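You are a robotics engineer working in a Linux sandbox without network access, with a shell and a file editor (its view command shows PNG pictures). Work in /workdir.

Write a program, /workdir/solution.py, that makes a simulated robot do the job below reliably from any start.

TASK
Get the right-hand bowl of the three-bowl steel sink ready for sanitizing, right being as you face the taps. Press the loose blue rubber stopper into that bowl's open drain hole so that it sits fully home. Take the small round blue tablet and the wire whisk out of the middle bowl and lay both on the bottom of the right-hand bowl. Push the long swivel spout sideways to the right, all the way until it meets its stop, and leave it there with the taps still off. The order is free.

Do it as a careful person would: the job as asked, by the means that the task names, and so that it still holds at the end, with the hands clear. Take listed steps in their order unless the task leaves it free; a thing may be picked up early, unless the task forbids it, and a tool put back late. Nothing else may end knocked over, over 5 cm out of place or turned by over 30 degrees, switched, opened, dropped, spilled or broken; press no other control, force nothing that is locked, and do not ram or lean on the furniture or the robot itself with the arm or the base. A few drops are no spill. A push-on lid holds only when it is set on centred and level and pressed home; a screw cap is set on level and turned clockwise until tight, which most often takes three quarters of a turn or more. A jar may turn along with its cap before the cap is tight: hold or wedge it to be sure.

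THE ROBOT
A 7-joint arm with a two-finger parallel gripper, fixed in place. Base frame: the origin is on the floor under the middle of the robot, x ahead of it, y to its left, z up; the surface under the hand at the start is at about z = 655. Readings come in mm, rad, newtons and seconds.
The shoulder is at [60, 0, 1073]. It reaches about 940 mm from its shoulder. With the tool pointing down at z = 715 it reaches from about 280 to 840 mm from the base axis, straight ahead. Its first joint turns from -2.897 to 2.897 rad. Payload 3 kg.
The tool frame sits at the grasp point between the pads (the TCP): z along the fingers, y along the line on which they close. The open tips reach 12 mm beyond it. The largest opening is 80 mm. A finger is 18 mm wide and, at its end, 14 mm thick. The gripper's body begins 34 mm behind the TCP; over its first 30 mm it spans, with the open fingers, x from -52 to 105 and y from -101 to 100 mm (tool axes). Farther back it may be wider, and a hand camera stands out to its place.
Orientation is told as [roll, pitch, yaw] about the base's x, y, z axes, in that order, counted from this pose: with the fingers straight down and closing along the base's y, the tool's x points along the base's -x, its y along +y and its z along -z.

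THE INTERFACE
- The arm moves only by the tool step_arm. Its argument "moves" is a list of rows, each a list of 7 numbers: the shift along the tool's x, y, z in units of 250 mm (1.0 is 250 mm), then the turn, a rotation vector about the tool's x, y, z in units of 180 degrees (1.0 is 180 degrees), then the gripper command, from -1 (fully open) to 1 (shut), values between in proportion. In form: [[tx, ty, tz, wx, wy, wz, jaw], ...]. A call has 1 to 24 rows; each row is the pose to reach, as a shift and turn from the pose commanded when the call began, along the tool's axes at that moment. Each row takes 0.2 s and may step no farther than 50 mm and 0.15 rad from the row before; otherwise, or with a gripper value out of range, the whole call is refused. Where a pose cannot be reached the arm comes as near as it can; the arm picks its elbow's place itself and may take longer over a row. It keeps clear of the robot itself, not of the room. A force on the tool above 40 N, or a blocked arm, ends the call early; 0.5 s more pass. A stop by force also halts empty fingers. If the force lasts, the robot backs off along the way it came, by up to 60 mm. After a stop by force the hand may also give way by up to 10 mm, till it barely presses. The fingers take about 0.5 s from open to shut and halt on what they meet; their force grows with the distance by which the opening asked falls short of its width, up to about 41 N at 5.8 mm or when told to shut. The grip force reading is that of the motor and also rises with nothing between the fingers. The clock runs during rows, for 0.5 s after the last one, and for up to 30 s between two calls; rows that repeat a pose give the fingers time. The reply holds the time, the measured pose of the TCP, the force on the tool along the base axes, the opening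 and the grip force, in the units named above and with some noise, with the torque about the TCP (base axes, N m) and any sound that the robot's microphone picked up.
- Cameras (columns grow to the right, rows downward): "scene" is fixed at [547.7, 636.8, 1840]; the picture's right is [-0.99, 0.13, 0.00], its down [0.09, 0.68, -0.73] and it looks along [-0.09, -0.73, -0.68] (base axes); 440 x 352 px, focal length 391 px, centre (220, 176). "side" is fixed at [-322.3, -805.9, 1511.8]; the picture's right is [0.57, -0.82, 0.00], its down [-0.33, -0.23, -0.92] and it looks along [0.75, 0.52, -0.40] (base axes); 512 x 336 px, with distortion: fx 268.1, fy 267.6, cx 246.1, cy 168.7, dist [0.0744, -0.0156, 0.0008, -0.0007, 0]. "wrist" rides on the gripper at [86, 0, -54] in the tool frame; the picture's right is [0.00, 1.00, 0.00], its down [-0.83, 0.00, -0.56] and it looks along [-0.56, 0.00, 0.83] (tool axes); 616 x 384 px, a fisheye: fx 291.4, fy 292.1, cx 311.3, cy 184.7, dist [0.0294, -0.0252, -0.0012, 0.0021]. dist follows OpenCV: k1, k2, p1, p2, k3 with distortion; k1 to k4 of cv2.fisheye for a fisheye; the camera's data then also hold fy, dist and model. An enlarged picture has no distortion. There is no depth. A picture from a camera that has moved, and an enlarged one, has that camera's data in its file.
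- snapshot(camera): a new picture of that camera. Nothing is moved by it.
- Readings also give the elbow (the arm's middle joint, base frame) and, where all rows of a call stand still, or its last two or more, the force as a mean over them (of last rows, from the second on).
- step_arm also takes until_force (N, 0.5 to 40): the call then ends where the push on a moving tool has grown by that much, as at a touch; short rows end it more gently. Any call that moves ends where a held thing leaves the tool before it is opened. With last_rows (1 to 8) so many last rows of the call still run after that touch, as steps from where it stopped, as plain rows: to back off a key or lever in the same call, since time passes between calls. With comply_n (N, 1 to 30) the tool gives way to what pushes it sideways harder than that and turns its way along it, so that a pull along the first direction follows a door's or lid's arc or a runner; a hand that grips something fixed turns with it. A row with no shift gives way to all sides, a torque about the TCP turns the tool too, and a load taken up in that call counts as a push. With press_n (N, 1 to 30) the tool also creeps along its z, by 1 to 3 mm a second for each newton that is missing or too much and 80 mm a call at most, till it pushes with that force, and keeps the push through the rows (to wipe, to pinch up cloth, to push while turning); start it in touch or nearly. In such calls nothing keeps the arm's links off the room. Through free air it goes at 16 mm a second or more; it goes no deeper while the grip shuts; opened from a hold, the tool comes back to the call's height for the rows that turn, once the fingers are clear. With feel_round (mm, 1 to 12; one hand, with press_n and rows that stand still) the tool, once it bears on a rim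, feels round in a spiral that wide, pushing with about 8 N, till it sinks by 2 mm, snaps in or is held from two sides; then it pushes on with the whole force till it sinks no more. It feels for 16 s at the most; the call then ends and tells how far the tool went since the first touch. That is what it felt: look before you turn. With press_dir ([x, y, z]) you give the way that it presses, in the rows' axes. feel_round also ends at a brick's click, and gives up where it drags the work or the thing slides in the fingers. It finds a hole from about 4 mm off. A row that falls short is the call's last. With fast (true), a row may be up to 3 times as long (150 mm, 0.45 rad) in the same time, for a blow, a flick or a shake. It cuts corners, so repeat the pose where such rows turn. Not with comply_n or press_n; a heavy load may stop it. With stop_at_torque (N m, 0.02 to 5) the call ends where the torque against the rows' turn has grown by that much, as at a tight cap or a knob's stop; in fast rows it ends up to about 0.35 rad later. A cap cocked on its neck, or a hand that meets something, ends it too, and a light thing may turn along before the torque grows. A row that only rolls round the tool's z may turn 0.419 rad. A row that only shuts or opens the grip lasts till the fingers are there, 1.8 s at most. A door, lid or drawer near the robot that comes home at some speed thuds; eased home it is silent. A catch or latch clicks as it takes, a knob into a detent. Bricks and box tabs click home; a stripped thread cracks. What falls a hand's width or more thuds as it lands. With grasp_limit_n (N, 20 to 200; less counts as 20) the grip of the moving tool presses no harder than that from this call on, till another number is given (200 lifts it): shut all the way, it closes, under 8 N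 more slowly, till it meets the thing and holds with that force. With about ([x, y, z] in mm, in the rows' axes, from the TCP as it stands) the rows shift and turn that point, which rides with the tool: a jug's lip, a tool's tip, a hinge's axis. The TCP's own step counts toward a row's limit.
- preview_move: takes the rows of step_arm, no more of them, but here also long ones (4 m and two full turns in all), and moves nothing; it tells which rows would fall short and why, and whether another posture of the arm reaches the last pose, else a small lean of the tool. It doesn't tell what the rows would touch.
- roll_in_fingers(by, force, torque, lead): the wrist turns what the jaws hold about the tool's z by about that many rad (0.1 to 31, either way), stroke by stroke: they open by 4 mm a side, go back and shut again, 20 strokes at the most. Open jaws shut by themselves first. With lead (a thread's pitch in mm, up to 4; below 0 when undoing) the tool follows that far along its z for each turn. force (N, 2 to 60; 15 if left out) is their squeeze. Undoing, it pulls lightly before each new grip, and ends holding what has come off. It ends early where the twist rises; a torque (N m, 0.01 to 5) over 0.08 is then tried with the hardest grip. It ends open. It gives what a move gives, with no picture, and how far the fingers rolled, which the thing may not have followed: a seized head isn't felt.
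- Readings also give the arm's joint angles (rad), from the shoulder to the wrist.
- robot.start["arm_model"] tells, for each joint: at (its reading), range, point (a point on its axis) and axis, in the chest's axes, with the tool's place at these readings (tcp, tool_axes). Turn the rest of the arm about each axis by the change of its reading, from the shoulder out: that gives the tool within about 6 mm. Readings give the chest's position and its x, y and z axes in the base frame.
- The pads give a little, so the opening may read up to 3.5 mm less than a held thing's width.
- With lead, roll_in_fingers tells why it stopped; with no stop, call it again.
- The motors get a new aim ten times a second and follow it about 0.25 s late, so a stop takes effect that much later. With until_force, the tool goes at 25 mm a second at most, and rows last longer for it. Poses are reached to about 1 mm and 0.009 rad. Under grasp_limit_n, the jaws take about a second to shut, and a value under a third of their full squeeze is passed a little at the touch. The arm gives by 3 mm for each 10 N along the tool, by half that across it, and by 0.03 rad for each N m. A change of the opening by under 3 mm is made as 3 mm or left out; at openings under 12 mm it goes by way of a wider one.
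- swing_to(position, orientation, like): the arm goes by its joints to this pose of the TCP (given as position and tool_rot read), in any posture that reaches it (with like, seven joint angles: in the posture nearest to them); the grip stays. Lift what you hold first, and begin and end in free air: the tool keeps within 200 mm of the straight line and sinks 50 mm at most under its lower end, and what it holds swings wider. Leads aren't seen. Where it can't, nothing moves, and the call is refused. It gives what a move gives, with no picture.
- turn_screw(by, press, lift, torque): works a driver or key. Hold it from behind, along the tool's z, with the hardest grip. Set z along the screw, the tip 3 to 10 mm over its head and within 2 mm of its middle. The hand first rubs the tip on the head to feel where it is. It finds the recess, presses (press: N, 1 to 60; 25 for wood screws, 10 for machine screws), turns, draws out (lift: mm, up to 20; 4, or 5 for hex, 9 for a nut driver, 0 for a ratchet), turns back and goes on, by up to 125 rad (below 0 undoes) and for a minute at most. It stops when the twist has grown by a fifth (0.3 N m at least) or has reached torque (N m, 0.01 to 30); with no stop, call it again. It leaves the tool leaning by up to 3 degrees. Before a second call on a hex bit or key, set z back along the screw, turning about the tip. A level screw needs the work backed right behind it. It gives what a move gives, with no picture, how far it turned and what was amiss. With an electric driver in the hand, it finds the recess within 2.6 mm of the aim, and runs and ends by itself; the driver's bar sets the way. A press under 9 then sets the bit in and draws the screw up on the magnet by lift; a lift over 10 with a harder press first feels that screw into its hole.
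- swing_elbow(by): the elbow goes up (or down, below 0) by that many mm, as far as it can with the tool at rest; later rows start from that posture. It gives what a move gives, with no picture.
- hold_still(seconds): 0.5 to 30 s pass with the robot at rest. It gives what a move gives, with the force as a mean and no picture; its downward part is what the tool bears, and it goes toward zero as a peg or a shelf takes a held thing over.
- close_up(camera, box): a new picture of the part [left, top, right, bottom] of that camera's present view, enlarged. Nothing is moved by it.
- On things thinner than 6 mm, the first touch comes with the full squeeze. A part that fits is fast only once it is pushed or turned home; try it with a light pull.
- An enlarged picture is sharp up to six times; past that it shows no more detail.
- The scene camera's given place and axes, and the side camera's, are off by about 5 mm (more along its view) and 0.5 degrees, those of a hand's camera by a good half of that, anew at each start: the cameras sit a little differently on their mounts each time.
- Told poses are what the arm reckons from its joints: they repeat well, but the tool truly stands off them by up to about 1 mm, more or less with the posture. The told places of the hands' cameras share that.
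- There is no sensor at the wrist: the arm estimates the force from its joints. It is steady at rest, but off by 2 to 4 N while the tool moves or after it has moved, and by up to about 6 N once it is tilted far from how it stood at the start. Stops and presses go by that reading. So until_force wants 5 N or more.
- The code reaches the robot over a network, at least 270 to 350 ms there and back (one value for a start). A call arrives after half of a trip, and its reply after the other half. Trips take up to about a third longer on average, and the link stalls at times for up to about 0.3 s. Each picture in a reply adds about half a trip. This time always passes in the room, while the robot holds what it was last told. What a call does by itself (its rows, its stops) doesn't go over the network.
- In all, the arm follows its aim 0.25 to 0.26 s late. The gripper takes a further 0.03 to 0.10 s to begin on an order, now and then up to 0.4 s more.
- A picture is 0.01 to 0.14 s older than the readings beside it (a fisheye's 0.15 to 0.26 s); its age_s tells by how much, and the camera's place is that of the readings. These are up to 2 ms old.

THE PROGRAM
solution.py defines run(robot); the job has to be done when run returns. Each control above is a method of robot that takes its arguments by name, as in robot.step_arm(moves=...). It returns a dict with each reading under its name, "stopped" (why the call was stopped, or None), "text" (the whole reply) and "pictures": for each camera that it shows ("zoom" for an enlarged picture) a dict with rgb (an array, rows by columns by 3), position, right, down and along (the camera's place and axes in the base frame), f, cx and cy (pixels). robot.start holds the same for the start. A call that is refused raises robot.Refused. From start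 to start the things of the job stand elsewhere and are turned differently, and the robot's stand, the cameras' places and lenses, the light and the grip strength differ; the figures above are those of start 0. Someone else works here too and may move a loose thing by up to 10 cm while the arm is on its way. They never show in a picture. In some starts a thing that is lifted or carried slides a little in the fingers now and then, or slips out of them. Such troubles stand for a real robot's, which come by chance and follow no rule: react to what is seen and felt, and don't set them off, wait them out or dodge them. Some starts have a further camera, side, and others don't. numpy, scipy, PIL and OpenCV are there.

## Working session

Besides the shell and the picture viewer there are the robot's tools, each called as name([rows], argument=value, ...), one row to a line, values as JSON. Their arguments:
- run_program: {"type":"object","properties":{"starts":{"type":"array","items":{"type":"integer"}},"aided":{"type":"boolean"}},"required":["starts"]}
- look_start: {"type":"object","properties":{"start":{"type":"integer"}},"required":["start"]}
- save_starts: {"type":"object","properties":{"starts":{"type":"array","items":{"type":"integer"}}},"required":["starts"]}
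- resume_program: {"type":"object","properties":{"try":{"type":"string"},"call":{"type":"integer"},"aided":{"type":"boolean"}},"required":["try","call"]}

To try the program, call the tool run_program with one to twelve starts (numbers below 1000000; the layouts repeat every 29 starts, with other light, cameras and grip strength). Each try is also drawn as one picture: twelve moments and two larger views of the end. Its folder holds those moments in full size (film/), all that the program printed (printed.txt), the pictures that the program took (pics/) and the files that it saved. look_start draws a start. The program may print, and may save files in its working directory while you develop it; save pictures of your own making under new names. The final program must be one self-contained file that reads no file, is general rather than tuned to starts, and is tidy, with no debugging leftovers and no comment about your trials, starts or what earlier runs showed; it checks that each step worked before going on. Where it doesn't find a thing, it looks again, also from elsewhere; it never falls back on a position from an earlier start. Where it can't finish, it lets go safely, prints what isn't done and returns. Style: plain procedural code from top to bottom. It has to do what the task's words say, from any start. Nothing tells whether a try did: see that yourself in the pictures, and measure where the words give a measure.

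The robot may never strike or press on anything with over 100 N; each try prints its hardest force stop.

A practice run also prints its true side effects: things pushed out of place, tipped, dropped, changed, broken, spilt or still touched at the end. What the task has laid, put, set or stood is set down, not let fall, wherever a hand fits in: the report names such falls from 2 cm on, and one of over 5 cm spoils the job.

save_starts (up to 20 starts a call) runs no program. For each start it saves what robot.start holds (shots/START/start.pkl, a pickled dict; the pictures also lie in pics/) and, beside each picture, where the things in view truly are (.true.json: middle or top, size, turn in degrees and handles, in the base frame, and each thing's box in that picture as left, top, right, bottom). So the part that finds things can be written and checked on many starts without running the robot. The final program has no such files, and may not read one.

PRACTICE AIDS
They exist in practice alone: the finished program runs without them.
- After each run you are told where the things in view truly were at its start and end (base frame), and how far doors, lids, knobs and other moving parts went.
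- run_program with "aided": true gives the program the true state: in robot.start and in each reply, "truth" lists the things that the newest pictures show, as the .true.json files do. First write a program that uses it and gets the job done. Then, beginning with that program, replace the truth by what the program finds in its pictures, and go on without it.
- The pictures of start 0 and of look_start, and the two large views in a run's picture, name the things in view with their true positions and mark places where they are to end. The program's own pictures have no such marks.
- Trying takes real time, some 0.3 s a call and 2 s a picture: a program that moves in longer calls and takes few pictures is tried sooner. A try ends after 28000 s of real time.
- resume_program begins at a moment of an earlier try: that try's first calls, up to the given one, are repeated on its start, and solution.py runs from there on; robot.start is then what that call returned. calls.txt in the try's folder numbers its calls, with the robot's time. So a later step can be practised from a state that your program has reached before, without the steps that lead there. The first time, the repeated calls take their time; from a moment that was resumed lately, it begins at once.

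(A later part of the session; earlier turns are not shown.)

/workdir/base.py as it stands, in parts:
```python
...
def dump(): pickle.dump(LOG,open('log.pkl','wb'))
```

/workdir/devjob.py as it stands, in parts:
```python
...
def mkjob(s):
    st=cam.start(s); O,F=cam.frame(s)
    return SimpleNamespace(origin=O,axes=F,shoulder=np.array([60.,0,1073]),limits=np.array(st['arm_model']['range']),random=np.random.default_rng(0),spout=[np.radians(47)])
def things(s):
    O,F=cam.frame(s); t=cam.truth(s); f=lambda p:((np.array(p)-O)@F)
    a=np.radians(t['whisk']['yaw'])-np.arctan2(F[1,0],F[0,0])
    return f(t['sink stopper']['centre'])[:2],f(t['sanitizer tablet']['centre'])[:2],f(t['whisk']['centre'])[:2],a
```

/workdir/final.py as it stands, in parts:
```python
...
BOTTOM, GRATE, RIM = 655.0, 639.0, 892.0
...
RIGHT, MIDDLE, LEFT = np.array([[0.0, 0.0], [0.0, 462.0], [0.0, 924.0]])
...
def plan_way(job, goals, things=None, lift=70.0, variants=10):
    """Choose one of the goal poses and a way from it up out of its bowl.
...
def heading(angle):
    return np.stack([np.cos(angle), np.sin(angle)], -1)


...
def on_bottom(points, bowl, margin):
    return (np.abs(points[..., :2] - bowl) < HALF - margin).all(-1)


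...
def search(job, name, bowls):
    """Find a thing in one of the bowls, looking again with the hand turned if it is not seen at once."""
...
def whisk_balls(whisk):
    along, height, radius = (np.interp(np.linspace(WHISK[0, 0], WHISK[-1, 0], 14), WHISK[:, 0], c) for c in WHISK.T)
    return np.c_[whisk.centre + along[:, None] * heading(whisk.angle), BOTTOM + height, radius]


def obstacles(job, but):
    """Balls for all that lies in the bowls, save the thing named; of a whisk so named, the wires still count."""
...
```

```bash
cd /workdir && cat src/d_see.py src/g_run.py src/z_dev.py
```

```text
# ---------------------------------------------------------------- cameras

def in_sink_frame(job, picture):
    """A picture with its camera's place and axes in the sink's frame, a hand camera's set right by its mount."""
    axes = np.stack([picture["right"], picture["down"], picture["along"]], 1)
    place = np.array(picture["position"], float)
    if "hand" in picture:
        place = place + axes @ job.mount[:3]
        axes = axes @ Rotation.from_rotvec(job.mount[3:] / 1000).as_matrix()
    return dict(picture, place=(place - job.origin) @ job.axes, axes=job.axes.T @ axes)


def with_hand(job, picture):
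    """A hand camera's picture, with balls for the parts of the hand that it shows (base frame)."""
    balls = np.concatenate([finger_balls(job.reply["opening"]), BALLS[BALL_LINK == 7, 1:][5:10]])
    centres = (job.position + balls[:, :3] @ job.tool.T) @ job.axes.T + job.origin
    return dict(picture, hand=np.c_[centres, balls[:, 3] + 4])


def project(view, points):
    """Pixels of points; those that the lens does not see fall far outside the picture."""
    x, y, z = np.moveaxis((points - view["place"]) @ view["axes"], -1, 0)
    k = view.get("dist", np.zeros(5))
    if view.get("model") == "fisheye":
        radius = np.hypot(x, y) + 1e-9
        angle = np.arctan2(radius, z)
        scale = angle * np.polyval([k[3], k[2], k[1], k[0], 1], angle ** 2) / radius
        a, b, seen = x * scale, y * scale, angle < 1.0
    else:
        a, b = x / np.maximum(z, 1), y / np.maximum(z, 1)
        square = a * a + b * b
        scale, seen = np.polyval([k[4], k[1], k[0], 1], square), (z > 1) & (square < 2.2)
        a, b = (a * scale + 2 * k[2] * a * b + k[3] * (square + 2 * a * a),
                b * scale + k[2] * (square + 2 * b * b) + 2 * k[3] * a * b)
    pixels = np.stack([view["f"] * a + view["cx"], view.get("fy", view["f"]) * b + view["cy"]], -1)
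    return np.where(seen[..., None], pixels, -1e4)


def sample(job, picture, points):
    """The logarithm of a picture's colours at a grid of points; NaN where they are out of sight."""
    view = in_sink_frame(job, picture)
    pixels = project(view, points).astype(np.float32)
    seen = ((pixels >= 1) & (pixels <= np.array(view["rgb"].shape[1::-1]) - 2)).all(-1)
    rays = points - view["place"]
    rays /= np.linalg.norm(rays, axis=-1, keepdims=True)
    for *centre, radius in view.get("hand", []):
        towards = (centre - job.origin) @ job.axes - view["place"]
        seen &= rays @ towards < np.sqrt(towards @ towards - radius ** 2)
    colours = cv2.GaussianBlur(np.log(view["rgb"].astype(np.float32) + 12), (0, 0), 0.7)
    return np.where(seen[..., None], cv2.remap(colours, pixels, None, cv2.INTER_LINEAR), np.nan)


def level_grid(centre, half, height, step):
    """Points on a level patch, `step` apart: u grows with the column and v with the row."""
    u, v = (c + np.arange(-h, h + step / 2, step) for c, h in zip(centre, np.broadcast_to(half, 2)))
    return np.stack([*np.meshgrid(u, v), np.full((len(v), len(u)), height)], -1)


def snapshot(job, camera):
    picture = job.robot.snapshot(camera=camera)["pictures"][camera]
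    return with_hand(job, picture) if camera == "wrist" else picture


def enlarge(job, centre, half):
    """An enlarged picture from the hand camera of a patch of a bowl's bottom."""
    lens = job.robot.start["pictures"]["wrist"]
    axes = job.tool @ turn(1, -CAMERA_TILT) @ turn(2, np.pi / 2)
    view = dict(lens, place=job.position + job.tool @ CAMERA_AT, axes=axes)
    pixels = project(view, level_grid(centre, half, BOTTOM, 10.0).reshape(-1, 3))
    pixels = np.clip(pixels[pixels[:, 0] > -1e3], [110, 0], np.array(lens["rgb"].shape[1::-1]) - [110, 25])
    if len(pixels) == 0 or np.ptp(pixels, axis=0).min() < 10:
        raise Setback("the place is out of the camera's view")
    box = [int(x) for x in (*pixels.min(0), *pixels.max(0))]
    return with_hand(job, job.robot.close_up(camera="wrist", box=box)["pictures"]["zoom"])


def camera_poses(job, target, low, high, yaw=None):
    """Postures from which the hand camera looks down at `target` from a place between low and high."""
    def family(n):
        aim = target - n[:, :3]
        lean = np.cross(-UP, aim / np.linalg.norm(aim, axis=1, keepdims=True))
        axes = Rotation.from_rotvec(lean).as_matrix() @ turn(2, n[:, 3]) @ turn(1, CAMERA_TILT - 0.13) @ DOWN
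        cost = np.linalg.norm(n[:, :3] - (np.array(low) + high) / 2, axis=1) / 10 + 3 * np.abs(np.sin(2 * n[:, 3]))
        if yaw is not None:
            cost = cost + 20 * (1 - np.cos(n[:, 3] - yaw))
        return n[:, :3] - axes @ CAMERA_AT, axes, finger_balls(WIDE), cost
    return best_poses(job, family, [*low, -4], [*high, 4], enough=40)


def go_look(job, target, low, high, yaw=None):
    """Take the hand camera to look at `target`, and note the yaw that it looks with."""
    go_up(job)
    poses = camera_poses(job, target, low, high, yaw)
    best = np.argmax(np.minimum(poses.room, 40) - poses.cost - 2 * np.abs(poses.q - job.q).max(1))
    if poses.room[best] < 10:
        raise Setback("no place to look from")
    travel(job, poses.q[best])
    set_fingers(job, WIDE)
    job.yaw = poses.numbers[best, 3]


# ---------------------------------------------------------------- the job

def seat_plug(job):
    """One try at getting the stopper home; True when it is seen in the drain and felt to be all the way down."""
    if np.linalg.norm(search(job, "plug", [RIGHT]).centre - RIGHT) > 7 or job.proud:
        job.seated = job.proud = False
        place_plug(job)
        if np.linalg.norm(search(job, "plug", [RIGHT]).centre - RIGHT) > 7:
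            return False
    job.seated = job.seated or press_plug(job)
    job.proud = not job.seated
    return job.seated


def lay(job, name):
    """One try at laying a thing in the right-hand bowl; True when it has been set down and is seen there."""
    if name not in job.laid:
        search(job, name, [MIDDLE, RIGHT])
        (move_whisk if name == "whisk" else move_tablet)(job)
    if name in job.laid and bowl_of(search(job, name, [RIGHT, MIDDLE])) is not RIGHT:
        job.laid.remove(name)
    return name in job.laid


def swing_spout(job):
    """One try at pushing the spout to its right-hand stop; True when it is seen there."""
    if len(job.spout) > 1:
        locate_spout(job)
    if not job.pushed or job.spout[0] > SPOUT_TRAVEL[1] + 0.04:
        push_spout(job)
        job.pushed = True
        locate_spout(job)
    return job.spout[0] < SPOUT_TRAVEL[1] + 0.04


def keep_trying(job, step, tries):
    """Repeat a step until it has worked, backing out after each setback."""
    for _ in range(tries):
        try:
            if step(job):
                return True
        except (Setback, job.robot.Refused) as trouble:
            print("Setback:", trouble)
            try:
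                back_out(job)
            except (Setback, job.robot.Refused) as trouble:
                print("Setback while backing out:", trouble)
    return False


def run(robot):
    model = robot.start["arm_model"]
    job = SimpleNamespace(
        robot=robot, reply=None, random=np.random.default_rng(0), limits=np.array(model["range"]),
        shoulder=np.array(robot.start["chest position"]) + model["point"][0],
        origin=np.zeros(3), axes=np.eye(3), mount=np.zeros(6), sightings=[], yaw=0.0,
        spout=list(np.linspace(*SPOUT_TRAVEL, 20)), plug=None, whisk=None, tablet=None, doubted=None,
        opening=WIDE, load=np.zeros((0, 4)), taken=None, seated=False, proud=False, pushed=False, laid=set())
    note(job, robot.start)
    if not all(keep_trying(job, step, 3) for step in (locate_sink, locate_spout, measure_sink)):
        print("Nothing is done: the sink could not be measured.")
        return
    parts = {"the stopper in the drain": seat_plug,
             "the tablet in the right-hand bowl": lambda job: lay(job, "tablet"),
             "the whisk in the right-hand bowl": lambda job: lay(job, "whisk"),
             "the spout at its right-hand stop": swing_spout}
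    for tries in (7, 4):
        undone = [part for part, step in parts.items() if not keep_trying(job, step, tries)]
    print("Not done: " + "; ".join(undone) if undone else "All done.")


import pickle, time, traceback
DEV=SimpleNamespace(pics=[],truth=[],O=None,F=None,depth=0)
NAMES={'plug':'sink stopper','tablet':'sanitizer tablet','whisk':'whisk'}
def tr(job,name):
    for t in DEV.truth:
        if t['name']==NAMES[name]:
            c=(np.array(t['centre'])-job.origin)@job.axes
            if name=='plug' and c[1]>300: continue
            return SimpleNamespace(centre=c[:2],z=c[2],tilt=t['tilt'],angle=np.radians(t['yaw'])-np.arctan2(job.axes[1,0],job.axes[0,0]) if name=='whisk' else 0.0)
class Spy:
    def __init__(s,robot): s.r=robot; s.start=robot.start; s.Refused=robot.Refused
    def __getattr__(s,k):
        def f(**kw):
            r=getattr(s.r,k)(**kw)
            if r.get('pictures'): DEV.truth=r.get('truth',[])
            if k=='swing_to' and np.abs(np.array(r['joint angles'])-kw['like']).max()>0.15: print('      swing',np.round(kw['like'],2),r['joint angles'])
            if 'position' in r:
                extra=[l for l in r['text'].split('\n') if l.split(':')[0] not in ('time','position','tool_rot','ft_force','wrist_torque','grasp_force','joint angles','elbow','chest position','chest axes','opening','mean force','stops so far') and 'allow' not in l and not l.startswith('stopped')]
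                if r['stopped'] or extra: print('      !',k,r['time'],(r['stopped'] or '')[:90],r['position'],r['ft_force'],r['opening'],extra)
            return r
        return f
def wrap(name,after=None,quiet=False):
    f=globals()[name]
    def g(job,*a,**k):
        try: out=f(job,*a,**k)
        except Exception as e:
            if not quiet: print(' ',name,'FAILED',repr(e),job.position.round(1),'t',job.reply['time'])
            raise
        if not quiet: print(' ',name,[x for x in a if isinstance(x,str)],'->',out if isinstance(out,(bool,np.bool_,float)) else '','t',job.reply['time'],job.position.round(1),job.reply['opening'])
        if after: after(job,out,*a)
        return out
    globals()[name]=g
def keep(job,out,*a):
    DEV.pics.append(dict(picture=out,truth=DEV.truth,origin=job.origin,axes=job.axes,mount=job.mount,args=a,O=DEV.O,F=DEV.F))
def found(job,out,picture,bowl,name):
    t=tr(job,name)
    if t is not None and (t.centre[1]<231)!=(bowl is RIGHT): t=None
    if out is None and t is None: return
    print('    find',name,np.round(job.score,2),'seen',None if out is None else (out.centre.round(),round(np.degrees(out.angle))%360),
          'true',None if t is None else (t.centre.round(),round(t.z),t.tilt),'' if out is None or t is None else ('err',(out.centre-t.centre).round(1),round(np.degrees(out.angle-t.angle+np.pi)%360-180,1)))
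def fitted(job,out,*a):
    if DEV.O is not None: print('    fit',out,np.round(job.score,2),((job.origin-DEV.O)@DEV.F).round(1)[:2],np.degrees(turn_between(DEV.F,job.axes)[2]).round(2),job.mount.round(1))
def spouted(job,out,*a):
    print('    spout',None if out is None else np.degrees(out).round(1),np.round(job.score,2),[1.9-t['now'] for t in DEV.truth if t['name']=='sink spout'])
def planned(job,way,*a):
    if len(way.numbers)>1: print('    way',way.numbers.round(2),'room',round(way.room,1),round(way.high_room,1))
wrap('enlarge',keep,True); wrap('snapshot',keep,True); wrap('find',found,True); wrap('fit_sink',fitted,True); wrap('find_spout',spouted,True); wrap('plan_way',planned,True)
for n in ('locate_sink','locate_spout','measure_sink','take','place_plug','press_plug','rake_whisk','drag_tablet','carry_over','push_spout','back_out'): wrap(n)
wrap('plan_push',lambda job,out:print('    push',job.score),True)
_run=run
import io,contextlib
def run(robot):
    np.set_printoptions(suppress=True,legacy='1.25')
    t=[t for t in robot.start.get('truth',[]) if t['name']=='sanitize sink']
    if t: DEV.O=np.array([*t[0]['top'][:2],0.]); DEV.F=turn(2,np.radians(t[0]['yaw']+90))
    buf=io.StringIO()
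    try:
        with contextlib.redirect_stdout(buf): _run(Spy(robot))
    finally:
        open('log.txt','w').write(buf.getvalue())
        print('\n'.join(l[:110] for l in buf.getvalue().split('\n') if l[:1] not in (' ','')))
        pickle.dump(DEV.pics,open('pics.pkl','wb'))
```

```bash
cd /workdir && cat src/e_find.py
```

```text
# ---------------------------------------------------------------- finding the sink

def heading(angle):
    return np.stack([np.cos(angle), np.sin(angle)], -1)


def shifted(layer, offset):
    """The layer as read `offset` cells away from each cell."""
    matrix = np.array([[1, 0, offset[0]], [0, 1, offset[1]]], float)
    return cv2.warpAffine(layer, matrix, layer.shape[1::-1], flags=cv2.INTER_LINEAR | cv2.WARP_INVERSE_MAP,
                          borderValue=(np.nan,) * 4)


def steps(layer, pairs, scale):
    """For each pair of offsets and each cell: how much higher the layer is at the first, from -1 to 1."""
    return np.array([np.tanh(np.nan_to_num(shifted(layer, a) - shifted(layer, b)) / scale) for a, b in pairs])


def ring(first, second, count=24):
    """Pairs of offsets at two distances, all round."""
    return heading(np.arange(count) * 2 * np.pi / count)[:, None] * np.array([[first], [second]])


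def grain(layer, smooth):
    """The way that the layer's edges run, as complex numbers at twice the angle of their normals."""
    slope = np.nan_to_num((shifted(layer, (1, 0)) - shifted(layer, (-1, 0))) + 1j * (shifted(layer, (0, 1)) - shifted(layer, (0, -1))))
    field = slope ** 2 / (np.abs(slope) ** 2 + 0.1 ** 2)
    return cv2.GaussianBlur(field.real, (0, 0), smooth) + 1j * cv2.GaussianBlur(field.imag, (0, 0), smooth)


def place_sink(job, pictures):
    """Lay the sink's rims and its three dark drains, the left one red, over the pictures; True if one fit stands out."""
    step = 6.0
    job.origin, job.axes = np.zeros(3), np.eye(3)
    grid = level_grid([400, 0], [1000, 1400], BOTTOM, step)
    plain, red, edges = 0, 0, 0
    for picture in pictures:
        r, g, b = cv2.split(cv2.GaussianBlur(sample(job, picture, grid), (0, 0), 0.8))
        dark = np.quantile(steps(np.maximum(g, b), ring(57 / step, 30 / step, 16), 0.4), 0.25, axis=0).clip(0)
        reddish = np.clip(2 * steps(r - g, ring(28 / step, 57 / step, 16), 0.4).mean(0), 0, 1)
        plain, red = plain + dark * (1 - reddish), red + dark * reddish
        edges = edges + grain(sample(job, picture, grid + (RIM - BOTTOM) * UP).mean(-1), 2.0)
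    plain, red = (np.sqrt(cv2.GaussianBlur(layer, (0, 0), 1.5)) for layer in (plain, red))
    across = np.array([[u, v] for v in (-231, 231, 693, 1155) for u in np.linspace(-200, 200, 9)])
    along = np.array([[u, v] for u in (-260, 260) for v in np.linspace(-150, 1075, 18)])
    fits = []
    for yaw in np.radians(np.arange(-180, 180, 0.5)):
        pitch = MIDDLE[1] * heading(yaw + np.pi / 2)
        right, left = np.nan_to_num([shifted(plain, -pitch / step), shifted(red, pitch / step)])
        drains = plain * (right + left) * ((grid[..., :2] - job.shoulder[:2]) @ heading(yaw) > 330)
        origin = grid[np.unravel_index(np.argmax(drains), drains.shape)][:2] - pitch
        rims = 1.0
        for points, sign in ((along, 1), (across, -1)):
            cells = np.round((origin + points @ turn(2, yaw)[:2, :2].T - grid[0, 0, :2]) / step).astype(int)
            column, row = np.clip(cells, 0, np.array(edges.shape[::-1]) - 1).T
            rims *= max(0, sign * (edges[row, column] * np.exp(-2j * yaw)).real.mean())
        fits.append([drains.max() * rims, *origin, yaw])
    fits = np.array(fits)
    best = fits[np.argmax(fits[:, 0])]
    rival = fits[np.linalg.norm(fits[:, 1:3] - best[1:3], axis=1) > 150, 0].max()
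    if best[0] < max(0.02, 2.5 * rival):
        return False
    job.origin, job.axes = np.array([*best[1:3], 0]), turn(2, best[3])
    return True


def summit(grid, score):
    """Where a score is highest, to a fraction of a cell, and how high it is there."""
    score = cv2.GaussianBlur(score.astype(np.float32), (0, 0), 1.0)
    top = grid[np.unravel_index(np.argmax(score), score.shape)]
    weight = (score - 0.85 * score.max()).clip(1e-9) * (np.linalg.norm(grid - top, axis=-1) < 4)
    return np.average(grid.reshape(-1, 3), 0, weight.ravel()), score.max()


def find_drain(job, picture, bowl):
    """The middle of the open grate in the right-hand bowl, or of the black stopper's hole; None if not seen."""
    if bowl is RIGHT:
        grid = level_grid(bowl, 80, GRATE, 0.5)
        pairs = [np.array([[r, 0], [r, side]]) @ turn(2, k * np.pi / 4)[:2, :2] / 0.5
                 for k in range(8) for r in (17, 23, 29) for side in (-4, 4)]
    else:
        grid = level_grid(bowl, 90, GRATE + PLUG_DISC, 0.5)
        pairs = np.concatenate([ring(46.5 / 0.5, 42.5 / 0.5, 32), ring(52 / 0.5, 35 / 0.5, 16)])
    point, score = summit(grid, steps(sample(job, picture, grid).mean(-1), pairs, 0.6).mean(0))
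    job.score = score
    return point if score > 0.45 else None


def fit_sink(job, picture, bowl):
    """Add a sighting of a bowl's drain, and fit the sink's place and the hand camera's mount to all sightings."""
    point = find_drain(job, picture, bowl)
    if point is None:
        return False
    view = in_sink_frame(job, picture)
    distance = np.linalg.norm(point - view["place"])
    job.sightings.append((picture, np.array([*bowl, point[2]]), project(view, point),
                          distance / view["f"] / np.hypot(0.7, distance / 400)))
    origin, axes = job.origin, job.axes

    def misses(n):
        job.origin, job.axes, job.mount = origin + [*n[:2], 0], axes @ turn(2, n[2] / 1000), n[3:]
        seen = [(project(in_sink_frame(job, p), true) - pixel) * scale for p, true, pixel, scale in job.sightings]
        return np.concatenate([np.ravel(seen), n[:3] / 50, job.mount / [3, 3, 3, 5, 5, 5]])

    misses(least_squares(misses, np.r_[0, 0, 0, job.mount]).x)
    note(job, job.reply)
    return True


# ---------------------------------------------------------------- finding the things

def on_bottom(points, bowl, margin):
    return (np.abs(points[..., :2] - bowl) < HALF - margin).all(-1)


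def find_disc(job, picture, bowl, circles, blueness, beside=None):
    """The middle of a round thing that is so much bluer than the steel; None if there is none.

    `circles` are the radius and height of its blue top, and of one more edge above or below that.
    """
    (radius, height), (other_radius, other_height) = circles
    grid = level_grid(bowl, HALF + 10, height, 1.0)
    colours = sample(job, picture, grid)
    edge = steps(colours[..., 2] - colours[..., 0], ring(radius - 3.5, radius + 3.5), blueness)
    allowed = on_bottom(grid, bowl, radius - 8)
    if beside is not None:
        allowed &= np.linalg.norm(grid[..., :2] - beside.centre, axis=-1) > PLUG_RADIUS
    point, score = summit(grid, (edge.mean(0) + np.quantile(edge, 0.3, axis=0)) / 2 * allowed)
    job.score = score
    if score < 0.5:
        return None
    eye = in_sink_frame(job, picture)["place"]
    away = (point - eye)[:2] / (eye[2] - height)
    scale = (eye[2] - height) / (eye[2] - other_height)
    other = ring(scale * other_radius - 0.8, scale * other_radius + 0.8, 24)
    if other_height < height:
        other = other[other[:, 0] @ away < -2]
    pairs = np.concatenate([ring(radius - 0.8, radius + 0.8, 32), other + (scale - 1) * (point - eye)[:2]])
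    doubt = 5 + 12 * np.linalg.norm(away)
    grid = level_grid(point[:2], np.abs(pairs).max() + doubt + 2, height, 0.5)
    edge = np.abs(steps(sample(job, picture, grid), pairs / 0.5, 0.25)).mean((0, -1))
    point = summit(grid, edge * (np.linalg.norm(grid - point, axis=-1) < doubt))[0]
    return SimpleNamespace(centre=point[:2], angle=0.0)


def find_plug(job, picture):
    """The blue stopper, with the height of its foot: down in the drain, or on the bowl's bottom."""
    for foot in (GRATE, BOTTOM):
        plug = find_disc(job, picture, RIGHT, [(PLUG_RADIUS, foot + PLUG_DISC), (KNOB_RADIUS, foot + KNOB_EDGE)], 0.7)
        if plug is not None and (foot == BOTTOM or np.linalg.norm(plug.centre - RIGHT) < 8):
            plug.foot = foot
            return plug


def whisk_pattern(gap):
    """Rows of along, across, height, offset and weight: where the whisk shows fine detail, and where none."""
    along = np.arange(-129.0, 140, 7)
    width, height = np.interp(along, *WHISK_OUTLINE.T), np.interp(along, *WHISK.T[:2])
    wires, ones = along > HANDLE_END, np.ones(len(along))
    rows = [[[end, 0, z, offset, -1] for offset in (-8, 0, 8) for end, z in ((-143 - gap, 12), (142 + gap, 27))]]
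    for side in (-1, 1):
        rows.append(np.c_[along, side * (width - wires), height, 0 * ones, ones])
        rows.append(np.c_[along, side * width, height, side * gap * ones, -ones])
        rows.append(np.c_[along, side * width / 3, height, 0 * ones, ones / 2][wires])
    return np.concatenate(rows)


def find_whisk(job, picture, bowl, expected=None):
    """The whisk's middle and the way from its handle to its wires, by its fine detail on the smooth steel."""
    grid = level_grid(bowl, HALF, BOTTOM, 1.0)
    light = sample(job, picture, grid).mean(-1)
    detail = cv2.GaussianBlur(light, (0, 0), 0.6) - cv2.GaussianBlur(light, (0, 0), 1.8)
    detail = cv2.GaussianBlur(detail ** 2, (0, 0), 1.0)
    known = np.isfinite(detail) & on_bottom(grid, bowl, 7) & (np.linalg.norm(grid[..., :2] - bowl, axis=-1) > 50)
    if known.sum() < 2000:
        return None
    noise = max(0.012 ** 2, 8 * np.median(detail[known]))
    detail = np.where(known, detail / (detail + noise) - 0.3, 0).astype(np.float32)
    eye = in_sink_frame(job, picture)["place"]

    def fit(poses, layer, pattern):
        along, across, height, offset, weight = pattern.T
        middle, way = (poses[:, :2] - eye[:2]) @ [[1], [1j]], np.exp(1j * poses[:, 2:])
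        slant = np.hypot(1, (middle / way).imag / (eye[2] - BOTTOM - height))
        spots = (middle + way * (along + 1j * (across * slant + offset))) / (1 - height / (eye[2] - BOTTOM))
        spots = (spots + (eye - grid[0, 0])[:2] @ [1, 1j]).astype(np.complex64)
        return cv2.remap(layer, spots.real.copy(), spots.imag.copy(), cv2.INTER_LINEAR) @ weight / np.abs(weight).sum()

    poses = np.array([[*p[:2], a] for p in grid[::9, ::9].reshape(-1, 3) for a in np.arange(60) * np.pi / 30])
    poses = poses[on_bottom(poses[:, :2] + 130 * heading(poses[:, 2]), bowl, 0)
                  & on_bottom(poses[:, :2] - 130 * heading(poses[:, 2]), bowl, 0)]
    around = np.stack(np.meshgrid(*[np.arange(-2, 3)] * 3), -1).reshape(-1, 3) * [1, 1, 0.012]
    for spacing, keep in ((9, 40), (3, 12), (1, 1), (0.5, 1)):
        layer, pattern = cv2.GaussianBlur(detail, (0, 0), spacing / 2 + 0.5), whisk_pattern(5 + spacing)
        score = np.concatenate([fit(poses[i:i + 9000], layer, pattern) for i in range(0, len(poses), 9000)])
        favour = 1
        if expected is not None:
            off = np.hypot(np.linalg.norm(poses[:, :2] - expected.centre, axis=1),
                           100 * np.linalg.norm(heading(poses[:, 2]) - heading(expected.angle), axis=1))
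            favour = 1 + 0.3 * np.exp(-(off / 15) ** 2)
        best = poses[np.argsort(-score * favour)[:keep]]
        poses = (best[:, None] + around * spacing / 3).reshape(-1, 3)
    shown = pattern[pattern[:, 4] > 0]
    part = fit(best, known.astype(np.float32), shown)[0]
    job.score = (fit(best, layer, pattern)[0] / max(part, 0.01), part, fit(best, layer, shown)[0] / max(part, 0.01))
    if part < 0.25 or fit(best, layer, pattern)[0] < 0.16 * part or fit(best, layer, shown)[0] < 0.3 * part:
        return None
    return SimpleNamespace(centre=best[0, :2], angle=best[0, 2])


def find(job, picture, bowl, name):
    if name == "whisk":
        return find_whisk(job, picture, bowl, job.whisk)
    if name == "tablet":
        circles = [(TABLET_RADIUS, BOTTOM + TABLET_HEIGHT - 2), (TABLET_RADIUS, BOTTOM)]
        return find_disc(job, picture, bowl, circles, 0.3, job.plug)
    return find_plug(job, picture)


def find_spout(job, picture):
    """The angle at which both edges of the spout's tube fit the picture best; None if none stands out."""
    angles = np.radians(np.arange(-60, 60.1, 0.25))
    tubes = np.array([spout_points(angle)[10:-3] for angle in angles])
    across = np.cross(np.gradient(tubes, axis=1), tubes - in_sink_frame(job, picture)["place"])
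    across /= np.linalg.norm(across, axis=-1, keepdims=True)
    light = [sample(job, picture, tubes + offset * across).mean(-1) for offset in (-13, -6, 6, 13)]
    edges = np.tanh(np.nan_to_num([light[1] - light[0], light[2] - light[3]]) / 0.3)
    score = np.sqrt(np.abs(edges.reshape(2, len(angles), -1, 9).mean(-1)).mean(-1).prod(0))
    best = angles[np.argmax(score)]
    job.score = score.max(), score[np.abs(angles - best) > 0.15].max()
    return best if score.max() > 1.3 * score[np.abs(angles - best) > 0.15].max() else None


# ---------------------------------------------------------------- looking

def locate_sink(job):
    """Find the sink from where the hand starts, turning the hand for more pictures if need be."""
    pictures = [with_hand(job, p) if name == "wrist" else p for name, p in job.robot.start["pictures"].items()]
    for spin in (0.8, -1.6, -0.8, None):
        if place_sink(job, pictures):
            note(job, job.reply)
            return True
        if spin is not None:
            move(job, [(job.position, turn(2, spin) @ job.tool)], until_force=10)
            pictures += [snapshot(job, "wrist"), snapshot(job, "scene")]
    raise Setback("the sink was not found")


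def locate_spout(job):
    """Look down on the whole swing of the spout, from one place after another until it is seen."""
    for left in (450, 300, 600):
        go_look(job, np.array([20, 450, 1130]), [-280, left - 70, 1420], [60, left + 70, 1520], 0.0)
        if not job.sightings:
            fit_sink(job, enlarge(job, MIDDLE, 90), MIDDLE)
        angle = find_spout(job, snapshot(job, "wrist"))
        if angle is not None:
            job.spout = [angle]
            return True
    raise Setback("the spout was not found")


def measure_sink(job):
    """Sight both drains from above, then the open one close by from two sides, which shows how the camera sits."""
    go_look(job, np.array([0, 231, BOTTOM]), [-130, 200, 1150], [50, 260, 1250], job.yaw + np.pi)
    if not any([fit_sink(job, enlarge(job, bowl, 90), bowl) for bowl in (RIGHT, MIDDLE)]):
        raise Setback("the drains were not found")
    yaw = None
    for _ in range(2):
        go_up(job)
        way = way_to_drain(job, WIDE, yaw=yaw)
        go_down(job, way)
        fit_sink(job, enlarge(job, RIGHT, 90), RIGHT)
        yaw = way.numbers[0] + np.pi
    return True


def bowl_of(thing):
    return RIGHT if thing.centre[1] < MIDDLE[1] / 2 else MIDDLE


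def look_into(job, bowl, yaw=None):
    """Take a picture of a bowl's whole bottom and note what lies there."""
    go_look(job, np.array([*bowl, BOTTOM]), [-130, bowl[1] - 70, 1110], [50, bowl[1] + 70, 1210], yaw)
    picture = enlarge(job, bowl, HALF)
    for name in ("plug", "whisk", "tablet")[bowl is MIDDLE:]:
        seen, known = find(job, picture, bowl, name), getattr(job, name)
        if seen is not None or known is None or bowl_of(known) is bowl:
            setattr(job, name, seen)
    job.looked = bowl


def search(job, name, bowls):
    """Find a thing in one of the bowls, looking again with the hand turned if it is not seen at once."""
    for spin in (None, 1.5, -3.0):
        for bowl in bowls:
            if spin is not None or job.looked is not bowl:
                look_into(job, bowl, None if spin is None else job.yaw + spin)
            thing = getattr(job, name)
            if thing is not None and bowl_of(thing) is bowl:
                return thing
    raise Setback(f"the {name} was not found")


def look_closely(job, name):
    """Find a thing again from just above it."""
    thing = getattr(job, name)
    picture = enlarge(job, thing.centre, {"plug": 75, "tablet": 50, "whisk": 160}[name])
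    return find(job, picture, bowl_of(thing), name)
```

```bash
cd /workdir && cat devlib.py devjob.py t_plan.py feas.py; ls runs | tail -30; ls shots | tr '\n' ' '; cat runs/014_start45/log.txt | tail -70
```

```text
import pickle,numpy as np,cam
G={}
for f in ('a_head','b_arm','c_move','d_see','e_find'):
    exec(compile(open(f'/workdir/src/{f}.py').read(),f'/workdir/src/{f}.py','exec'),G)
globals().update({k:v for k,v in G.items() if not k.startswith('__')})
def startjob(s):
    st=cam.start(s)
    job=SimpleNamespace(origin=np.zeros(3),axes=np.eye(3),shoulder=np.array([60.,0,1073]),limits=np.array(st['arm_model']['range']),random=np.random.default_rng(0),spout=[np.radians(47)],mount=np.zeros(6))
    note(job,st)
    pics={k:(with_hand(job,p) if k=='wrist' else p) for k,p in st['pictures'].items()}
    return job,pics
def load_old(path):
    out=[]
    for p in pickle.load(open(path,'rb')):
        v=p['view']; pic=dict(v['source']); h=v['hand']
        pic['hand']=np.c_[h[:,:3]@p['axes'].T+p['origin'],h[:,3]]
        out.append(dict(picture=pic,truth=p['truth'],origin=p['origin'],axes=p['axes'],centre=p['centre'],half=p['half']))
    return out
NAMES={'plug':'sink stopper','tablet':'sanitizer tablet','whisk':'whisk'}
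def tr(truth,O,F,name):
    for t in truth:
        if t['name']==NAMES[name]:
            c=(np.array(t['centre'])-O)@F
            if name=='plug' and c[1]>300: continue
            return SimpleNamespace(centre=c[:2],z=c[2],tilt=t['tilt'],angle=np.radians(t['yaw'])-np.arctan2(F[1,0],F[0,0]) if name=='whisk' else 0.0)
G['note']=lambda *a:0
def load(run): return pickle.load(open(f'runs/{run}/pics.pkl','rb'))
def picjob(p): return SimpleNamespace(origin=p['origin'],axes=p['axes'],mount=p['mount'],plug=None,whisk=None,tablet=None,sightings=[],reply=None,score=0)
def lastjob(P): return picjob(P[-1])
def overlay(job,pic,curves,scale=1):
    im=cv2.resize(pic['rgb'][...,::-1],None,fx=scale,fy=scale,interpolation=cv2.INTER_CUBIC).copy(); v=in_sink_frame(job,pic)
    for pts,col in curves:
        for q in (project(v,np.array(pts,float))+.5)*scale-.5:
            if q[0]>-1000: cv2.circle(im,tuple((q*16).astype(int)),14,col,-1,cv2.LINE_AA,4)
    return im
def circ(c,r,z,n=36): return np.c_[c+r*heading(np.arange(n)*2*np.pi/n),np.full(n,z)]
def wpts(w,gap=5):
    p=whisk_pattern(gap); p=p[p[:,4]==1]; s=complex(*w.centre)+np.exp(1j*w.angle)*(p[:,0]+1j*p[:,1]); return np.c_[s.real,s.imag,BOTTOM+p[:,2]]
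import numpy as np, cam
from types import SimpleNamespace
def mkjob(s):
    st=cam.start(s); O,F=cam.frame(s)
    return SimpleNamespace(origin=O,axes=F,shoulder=np.array([60.,0,1073]),limits=np.array(st['arm_model']['range']),random=np.random.default_rng(0),spout=[np.radians(47)])
def things(s):
    O,F=cam.frame(s); t=cam.truth(s); f=lambda p:((np.array(p)-O)@F)
    a=np.radians(t['whisk']['yaw'])-np.arctan2(F[1,0],F[0,0])
    return f(t['sink stopper']['centre'])[:2],f(t['sanitizer tablet']['centre'])[:2],f(t['whisk']['centre'])[:2],a
import numpy as np,time,sys
exec(open('final.py').read())
from devjob import mkjob,things
np.set_printoptions(suppress=True,legacy='1.25')
for s in range(29):
    job=mkjob(s); t0=time.time()
    try: plan_push(job); print(s,job.score,round(time.time()-t0,1))
    except Setback as e: print(s,e)
exec(open('src/a_head.py').read()+open('src/b_arm.py').read())
from devjob import *
import time
def tilted(yaw,pitch,roll=0): return turn(2,yaw)@turn(0,roll)@turn(1,pitch)@DOWN
for s in range(29):
    job=mkjob(s); P,T,W,a=things(s); t0=time.time()
    def rnd(c,z,o):
        def fam(n):
            ax=tilted(n[:,0],n[:,1]); p=np.tile([*c,z],(len(n),1))
            return p,ax,finger_balls(o),20*np.abs(n[:,1])
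        g=best_poses(job,fam,[-4,-.7],[4,.7]); return '%4.0f p%5.2f'%(g.room[0],g.numbers[0,1])
    def wh(n):
        flip=np.where(n[:,0]>0,np.pi,0); ax=tilted(a+flip,n[:,1],n[:,2]); p=np.c_[W+n[:,3:4]*[np.cos(a),np.sin(a)],np.full(len(n),670)]
        return p,ax,finger_balls(45),20*np.abs(n[:,1])+40*np.abs(n[:,2])+np.abs(n[:,3]+55)/10
    g=best_poses(job,wh,[-1,-.7,-.3,-125],[1,.7,.3,-44])
    print(s,'base',((job.shoulder-job.origin)@job.axes)[:2].round(),'plug',P.round(),rnd(P,700,55),'drain',rnd(RIGHT,686,55),'tab',(T-MIDDLE).round(),rnd(T,669,50),'whisk',(W-MIDDLE).round(),round(np.degrees(a))%360,'%4.0f'%g.room[0],g.numbers[0].round(2)[1:],round(time.time()-t0,1))
010_start7
011_start27
012_start11
012_start21
012_start22
012_start7
013_start29
013_start30
013_start31
013_start32
013_start33
013_start34
013_start35
013_start37
013_start38
013_start39
013_start41
013_start42
014_start43
014_start44
014_start45
014_start46
014_start47
014_start48
014_start49
014_start52
014_start53
014_start54
014_start55
014_start57
0 1 10 11 12 13 14 15 16 17 18 19 2 20 21 22 23 24 25 26 27 28 3 4 5 6 7 8 9   back_out [] ->  t 149.2 [ -29.9  409.9 1066.5] 79.9
    way [-2.09 -0.57] room -12.2 -10.2
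    way [1.   0.79] room -7.1 8.7
  drag_tablet FAILED Setback('no room for the hand there') [ -29.9  409.9 1066.5] t 149.2
Setback: no room for the hand there
  back_out [] ->  t 149.2 [ -29.9  409.9 1066.5] 79.9
    way [-2.08 -0.53] room -12.8 -2.4
    way [1.02 0.8 ] room -5.0 9.1
  drag_tablet FAILED Setback('no room for the hand there') [ -29.9  409.9 1066.5] t 149.2
Setback: no room for the hand there
  back_out [] ->  t 149.2 [ -29.9  409.9 1066.5] 79.9
    way [1.09 0.14] room -23.1 -23.1
    way [1.  0.8] room -6.3 6.3
  drag_tablet FAILED Setback('no room for the hand there') [ -29.9  409.9 1066.5] t 149.2
Setback: no room for the hand there
  back_out [] ->  t 149.2 [ -29.9  409.9 1066.5] 79.9
    way [-2.1  -0.54] room -13.2 -9.0
    way [0.98 0.8 ] room -8.2 4.9
  drag_tablet FAILED Setback('no room for the hand there') [ -29.9  409.9 1066.5] t 149.2
Setback: no room for the hand there
  back_out [] ->  t 149.2 [ -29.9  409.9 1066.5] 79.9
    way [  0.63   0.01  -0.   -62.81] room 29.3 41.5
      swing [ 0.65  0.02  0.17  2.23 -0.01  0.89 -1.9 ] [0.846, 0.017, -0.028, 2.227, -0.009, 0.894, -1.895]
    find whisk [0.35 0.61 0.63] seen (array([140., 401.]), 290) true (array([142., 399.]), 682, 0) ('err', array([-2.1,  2.4]), 1.2)
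  take ['whisk'] ->  t 179.9 [117.7 459.8 673.4] 19.5
    way [-97.27 -54.46  -3.5 ] room 31.6 45.4
      ! step_arm 183.3 stopped in row 6: the held thing left the tool; the commanded pose is now the measured one [479.7, 474.8, 743.3] [-0.2, -3.3, -0.9] 0.0 []
  carry_over FAILED Setback('stopped on the way up (stopped in row 6: the held thing left the tool; the commanded pose is now the measured one)') [117.6 459.4 743.3] t 183.3
Setback: stopped on the way up (stopped in row 6: the held thing left the tool; the commanded pose is now the measured one)
  back_out [] ->  t 190.9 [ -69.3  421.4 1011.6] 43.9
    find whisk [0.25 0.94 0.6 ] seen (array([155., 424.]), 298) true (array([168., 415.]), 672, 108) ('err', array([-13.2,   9.4]), 4.0)
    find tablet 0.98 seen (array([-174.,  271.]), 0) true (array([-176.,  271.]), 660, 0) ('err', array([2.2, 0.5]), 0.0)
    way [ -0.36  -0.02  -0.   -72.89] room 29.9 38.8
    find whisk [0.36 0.83 0.58] seen (array([156., 425.]), 297) true (array([168., 415.]), 672, 108) ('err', array([-12.2,   9.7]), 3.3)
  take ['whisk'] ->  t 216.4 [121.8 489.1 673.5] 19.1
    way [109.42 -14.78  -3.18] room 32.6 35.3
  carry_over ['whisk'] ->  t 243.9 [108.7 -14.9 673.5] 44.2
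    find plug 0.89 seen (array([ 1., -2.]), 0) true (array([ 0., -0.]), 665, 0) ('err', array([ 0.8, -1.8]), 0.0)
    find whisk [0.28 1.   0.63] seen (array([71., 55.]), 115) true (array([64., 60.]), 672, 108) ('err', array([ 7.7, -5.8]), 3.3)
    push (array([ -4.  ,  -0.  , 265.03,   0.23]), 27.89815790599758)
      ! step_arm 296.7 stopped in row 10: the force on the tool changed by as much as was asked; the commanded po [569.9, 283.2, 1184.4] [-6.4, -2.4, -0.5] 0.0 []
      ! step_arm 298.8 stopped in row 7: the force on the tool changed by as much as was asked; the commanded pos [569.9, 283.2, 1184.4] [-7.3, -5.0, 1.2] 0.0 []
  push_spout [] ->  t 301.2 [  36.8  271.5 1242.7] 0.0
      swing [ 0.55  0.06  0.15  1.33 -0.01  1.8  -1.44] [0.705, 0.052, -0.014, 1.337, -0.005, 1.799, -1.443]
    spout -49.5 [0.74 0.25] [-50.1]
  locate_spout [] -> True t 310.0 [ -28.5  449.4 1400. ] 79.9
    find plug 0.89 seen (array([ 0., -2.]), 0) true (array([ 0., -0.]), 665, 0) ('err', array([ 0.3, -1.7]), 0.0)
    find whisk [0.28 1.   0.62] seen (array([72., 54.]), 115) true (array([64., 60.]), 672, 108) ('err', array([ 8.1, -6.8]), 3.1)
Setback: no clear way above the sink
  back_out [] ->  t 319.2 [  18.8   -1.9 1079. ] 79.9
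      swing [ 0.65 -0.01  0.11  1.17 -0.25  1.15 -0.95] [0.422, -0.009, 0.344, 1.159, -0.257, 1.161, -0.951]
    find tablet 0.98 seen (array([-174.,  271.]), 0) true (array([-176.,  271.]), 660, 0) ('err', array([2.3, 0.1]), 0.0)
    way [-1.97 -0.08] room -24.6 -21.1
    way [1.02 0.8 ] room -6.1 7.0
  drag_tablet FAILED Setback('no room for the hand there') [ -34.5  513.1 1076.3] t 333.5
Setback: no room for the hand there
  back_out [] ->  t 333.5 [ -34.5  513.1 1076.3] 79.9
    way [-1.99 -0.13] room -23.0 -12.2
    way [1.01 0.8 ] room -7.1 7.9
  drag_tablet FAILED Setback('no room for the hand there') [ -34.5  513.1 1076.3] t 333.5
Setback: no room for the hand there
  back_out [] ->  t 333.5 [ -34.5  513.1 1076.3] 79.9
    way [-1.99 -0.09] room -23.9 -22.5
    way [0.98 0.79] room -10.2 2.0
  drag_tablet FAILED Setback('no room for the hand there') [ -34.5  513.1 1076.3] t 333.5
Setback: no room for the hand there
  back_out [] ->  t 333.5 [ -34.5  513.1 1076.3] 79.9
    find plug 0.88 seen (array([ 0., -2.]), 0) true (array([ 0., -0.]), 665, 0) ('err', array([ 0. , -1.7]), 0.0)
    find whisk [0.28 1.   0.63] seen (array([71., 55.]), 115) true (array([64., 60.]), 672, 108) ('err', array([ 7.7, -5.8]), 3.1)
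Not done: the tablet in the right-hand bowl
```

```bash
cd /workdir && ls runs/013_start29 runs/014_start45; cat > moves.py <<'E'
import re,glob,numpy as np,os
for d in sorted(glob.glob('runs/01[2-9]*')+glob.glob('runs/02*')):
    f=d+'/log.txt' if os.path.exists(d+'/log.txt') else d+'/printed.txt'
    L=open(f).read().split('\n'); last={}; out=[]; held=set()
    for l in L:
        m=re.search(r'find (\w+) .* true \(array\(\[\s*([-\d.]+),\s*([-\d.]+)\]\), (\d+), (\d+)',l)
        if m:
            n=m[1]; p=np.array([float(m[2]),float(m[3])])
            if n in last and np.linalg.norm(p-last[n])>15 and not(n!='plug' and (p[1]<231)!=(last[n][1]<231)) and not (n=='plug' and np.linalg.norm(p)<8): out.append((n,last[n],p,round(np.linalg.norm(p-last[n]))))
            last[n]=p
    print(d[5:],*out)
E
python3 moves.py; cat > init.py <<'E'
exec(open('final.py').read())
from devjob import *
for s in range(29):
    job=mkjob(s); P,T,W,a=things(s)
    print(s,'base',((job.shoulder-job.origin)@job.axes)[:2].round(),'plug',P.round(),'tab',(T-MIDDLE).round(),'whisk',(W-MIDDLE).round(),round(np.degrees(a))%360)
E
python3 init.py
```

```text
runs/013_start29:
calls.txt
film
film.png
pics
pics.pkl
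printed.txt
solution.py

runs/014_start45:
calls.txt
film
film.png
log.txt
pics
pics.pkl
printed.txt
solution.py
012_start11 ('whisk', array([193., 432.]), array([ 94., 460.]), 103)
012_start21
012_start22 ('whisk', array([ -4., 607.]), array([-32., 510.]), 101)
012_start7 ('tablet', array([-50., 278.]), array([ 12., 298.]), 65) ('tablet', array([ 12., 298.]), array([ 37., 307.]), 27)
013_start29 ('whisk', array([154., 466.]), array([ 45., 469.]), 109)
013_start30
013_start31
013_start32 ('whisk', array([ 90., 595.]), array([100., 544.]), 52)
013_start33
013_start34
013_start35 ('whisk', array([ 26., 589.]), array([ 33., 513.]), 76)
013_start37
013_start38
013_start39
013_start41 ('whisk', array([121., 520.]), array([ 53., 485.]), 76)
013_start42 ('tablet', array([-83., 290.]), array([-11., 284.]), 72)
014_start43 ('plug', array([-117., -167.]), array([ -43., -129.]), 83) ('whisk', array([ 44., 591.]), array([ 32., 536.]), 56)
014_start44 ('whisk', array([143., 410.]), array([ 50., 426.]), 94)
014_start45 ('tablet', array([-97., 330.]), array([-176.,  271.]), 99) ('whisk', array([142., 399.]), array([168., 415.]), 31)
014_start46
014_start47 ('whisk', array([161., 531.]), array([112., 537.]), 49)
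014_start48
014_start49 ('whisk', array([  4., 583.]), array([ -9., 521.]), 63)
014_start52 ('whisk', array([ 54., 600.]), array([ 74., 516.]), 86)
014_start53 ('whisk', array([179., 464.]), array([103., 433.]), 82)
014_start54 ('plug', array([  68., -165.]), array([ -18., -155.]), 87)
014_start55
014_start57 ('plug', array([ -44., -119.]), array([-110., -165.]), 80) ('whisk', array([100., 470.]), array([133., 479.]), 34)
0 base [-496.  462.] plug [ 74. 120.] tab [-115.  -86.] whisk [153.   3.] 89
1 base [-446.  512.] plug [178.  32.] tab [ -13. -139.] whisk [132.  41.] 80
2 base [-546.  412.] plug [-125. -148.] tab [ -34. -125.] whisk [ 97. 109.] 358
3 base [-496.  412.] plug [-125. -131.] tab [-100.  -57.] whisk [ 88. 134.] 195
4 base [-496.  462.] plug [183. -39.] tab [-100.    1.] whisk [78. 74.] 270
5 base [-514.  419.] plug [-124.  -74.] tab [-153.  -58.] whisk [77. 75.] 270
6 base [-564.  370.] plug [-18. 132.] tab [-193.  -40.] whisk [ 27. 128.] 188
7 base [-464.  554.] plug [146.  70.] tab [ -50. -186.] whisk [141.   3.] 75
8 base [-463.  504.] plug [159. 114.] tab [-61. -79.] whisk [147.  36.] 82
9 base [-463.  504.] plug [155. -46.] tab [-124.  -10.] whisk [129.  26.] 273
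10 base [-614.  420.] plug [-78. -11.] tab [  59. -178.] whisk [ 98. 123.] 178
11 base [-546.  412.] plug [166. -38.] tab [  92. -118.] whisk [193. -30.] 252
12 base [-396.  462.] plug [154.  82.] tab [-169.  -81.] whisk [123.  55.] 83
13 base [-564.  470.] plug [ 81. -33.] tab [ -84. -173.] whisk [ 96. -62.] 268
14 base [-446.  512.] plug [-117. -167.] tab [-160.  -41.] whisk [ 46. 128.] 172
15 base [-446.  512.] plug [-127.  -81.] tab [-147. -100.] whisk [144. -52.] 256
16 base [-513.  420.] plug [ -13. -119.] tab [ -96. -132.] whisk [144. -64.] 289
17 base [-446.  462.] plug [-111.   52.] tab [-59. -83.] whisk [119.  -3.] 86
18 base [-446.  512.] plug [187.  14.] tab [  49. -173.] whisk [163.  70.] 89
19 base [-446.  512.] plug [-195.   96.] tab [ -89. -154.] whisk [78. 75.] 270
20 base [-564.  370.] plug [156. 131.] tab [ -72. -168.] whisk [  1. 123.] 178
21 base [-564.  470.] plug [-95. -53.] tab [  12. -193.] whisk [141. -60.] 77
22 base [-496.  462.] plug [ 62. -96.] tab [-189.  -35.] whisk [ -6. 146.] 341
23 base [-496.  462.] plug [ 58. -83.] tab [-130.   60.] whisk [ 54. 139.] 190
24 base [-446.  412.] plug [180.  80.] tab [-47. -98.] whisk [180.   1.] 111
25 base [-446.  512.] plug [  68. -164.] tab [-108.  -78.] whisk [78. 75.] 270
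26 base [-663.  369.] plug [-64.  86.] tab [-93.  23.] whisk [78. 75.] 270
27 base [-764.  270.] plug [-22. 179.] tab [-58. -89.] whisk [78. 75.] 270
28 base [-564.  455.] plug [ -46. -121.] tab [-116.  -49.] whisk [100.   5.] 272
```

```bash
cd /workdir && cat > cov.py <<'E'
import sys,time,pickle,os
os.environ['OMP_NUM_THREADS']='1'; os.environ['OPENBLAS_NUM_THREADS']='1'
exec(open('final.py').read())
from devjob import *
from multiprocessing import Pool
np.set_printoptions(suppress=True,legacy='1.25')
def fulljob(s):
    job=mkjob(s); P,T,W,a=things(s)
    job.plug=SimpleNamespace(centre=P,foot=BOTTOM,angle=0.0); job.tablet=SimpleNamespace(centre=T,angle=0.0); job.whisk=SimpleNamespace(centre=W,angle=a)
    return job
def cases(name,per):
    rng=np.random.default_rng(1); out=[]
    for s in range(29):
        if s==27: continue
        job=fulljob(s); k=0
        bowl,r=(RIGHT,41) if name=='plug' else (MIDDLE,11.5)
        while k<per:
            c=getattr(job,name).centre+rng.uniform(50,100)*heading(rng.uniform(0,7))
            if not on_bottom(c,bowl,r+8) or np.linalg.norm(c-bowl)<48+r: continue
            if name=='tablet' and (np.linalg.norm(whisk_balls(job.whisk)[:,:2]-c,axis=1)-whisk_balls(job.whisk)[:,3]).min()<20: continue
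            out.append((s,c)); k+=1
    return out
def ev(a):
    name,s,c=a; job=fulljob(s); getattr(job,name).centre=c
    if name=='tablet': job.plug=SimpleNamespace(centre=RIGHT,foot=GRATE)
    return plan_way(job,(plug_grips if name=='plug' else tablet_grips)(job),obstacles(job,name)).room
if __name__=='__main__':
    res={}
    for name in ('tablet','plug'):
        C=cases(name,8); t=time.time()
        with Pool(2) as p: R=p.map(ev,[(name,*c) for c in C])
        res[name]=[(s,c,r) for (s,c),r in zip(C,R)]; R=np.array(R)
        print(name,len(R),'<6:',(R<6).mean().round(3),'<3',(R<3).mean().round(3),round(time.time()-t))
        bowl=RIGHT if name=='plug' else MIDDLE
        print(' | '.join('%d %s %.0f'%(s,(c-bowl).round().astype(int),r) for s,c,r in res[name] if r<6))
    pickle.dump(res,open('cov.pkl','wb'))
E
python3 cov.py
```

```text
tablet 224 <6: 0.054 <3 0.045 100
5 [-179 -147] 4 | 12 [-203 -171] -25 | 12 [-201 -156] -8 | 13 [-182 -179] -15 | 15 [-166 -156] -6 | 15 [-212 -137] -0 | 15 [-206 -145] -3 | 16 [-120 -197] -8 | 19 [-142 -194] -9 | 20 [-156 -163] 1 | 20 [-131 -196] -10 | 21 [  70 -185] 3
plug 224 <6: 0.049 <3 0.031 100
2 [-181 -161] 2 | 8 [173 164] 6 | 8 [177 163] 4 | 9 [ 141 -132] -999 | 9 [ 161 -117] -999 | 13 [157 -70] -999 | 18 [188 -76] 5 | 22 [ 132 -138] -12 | 23 [ 118 -152] -11 | 25 [ 151 -116] 3 | 28 [  44 -161] -6
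```

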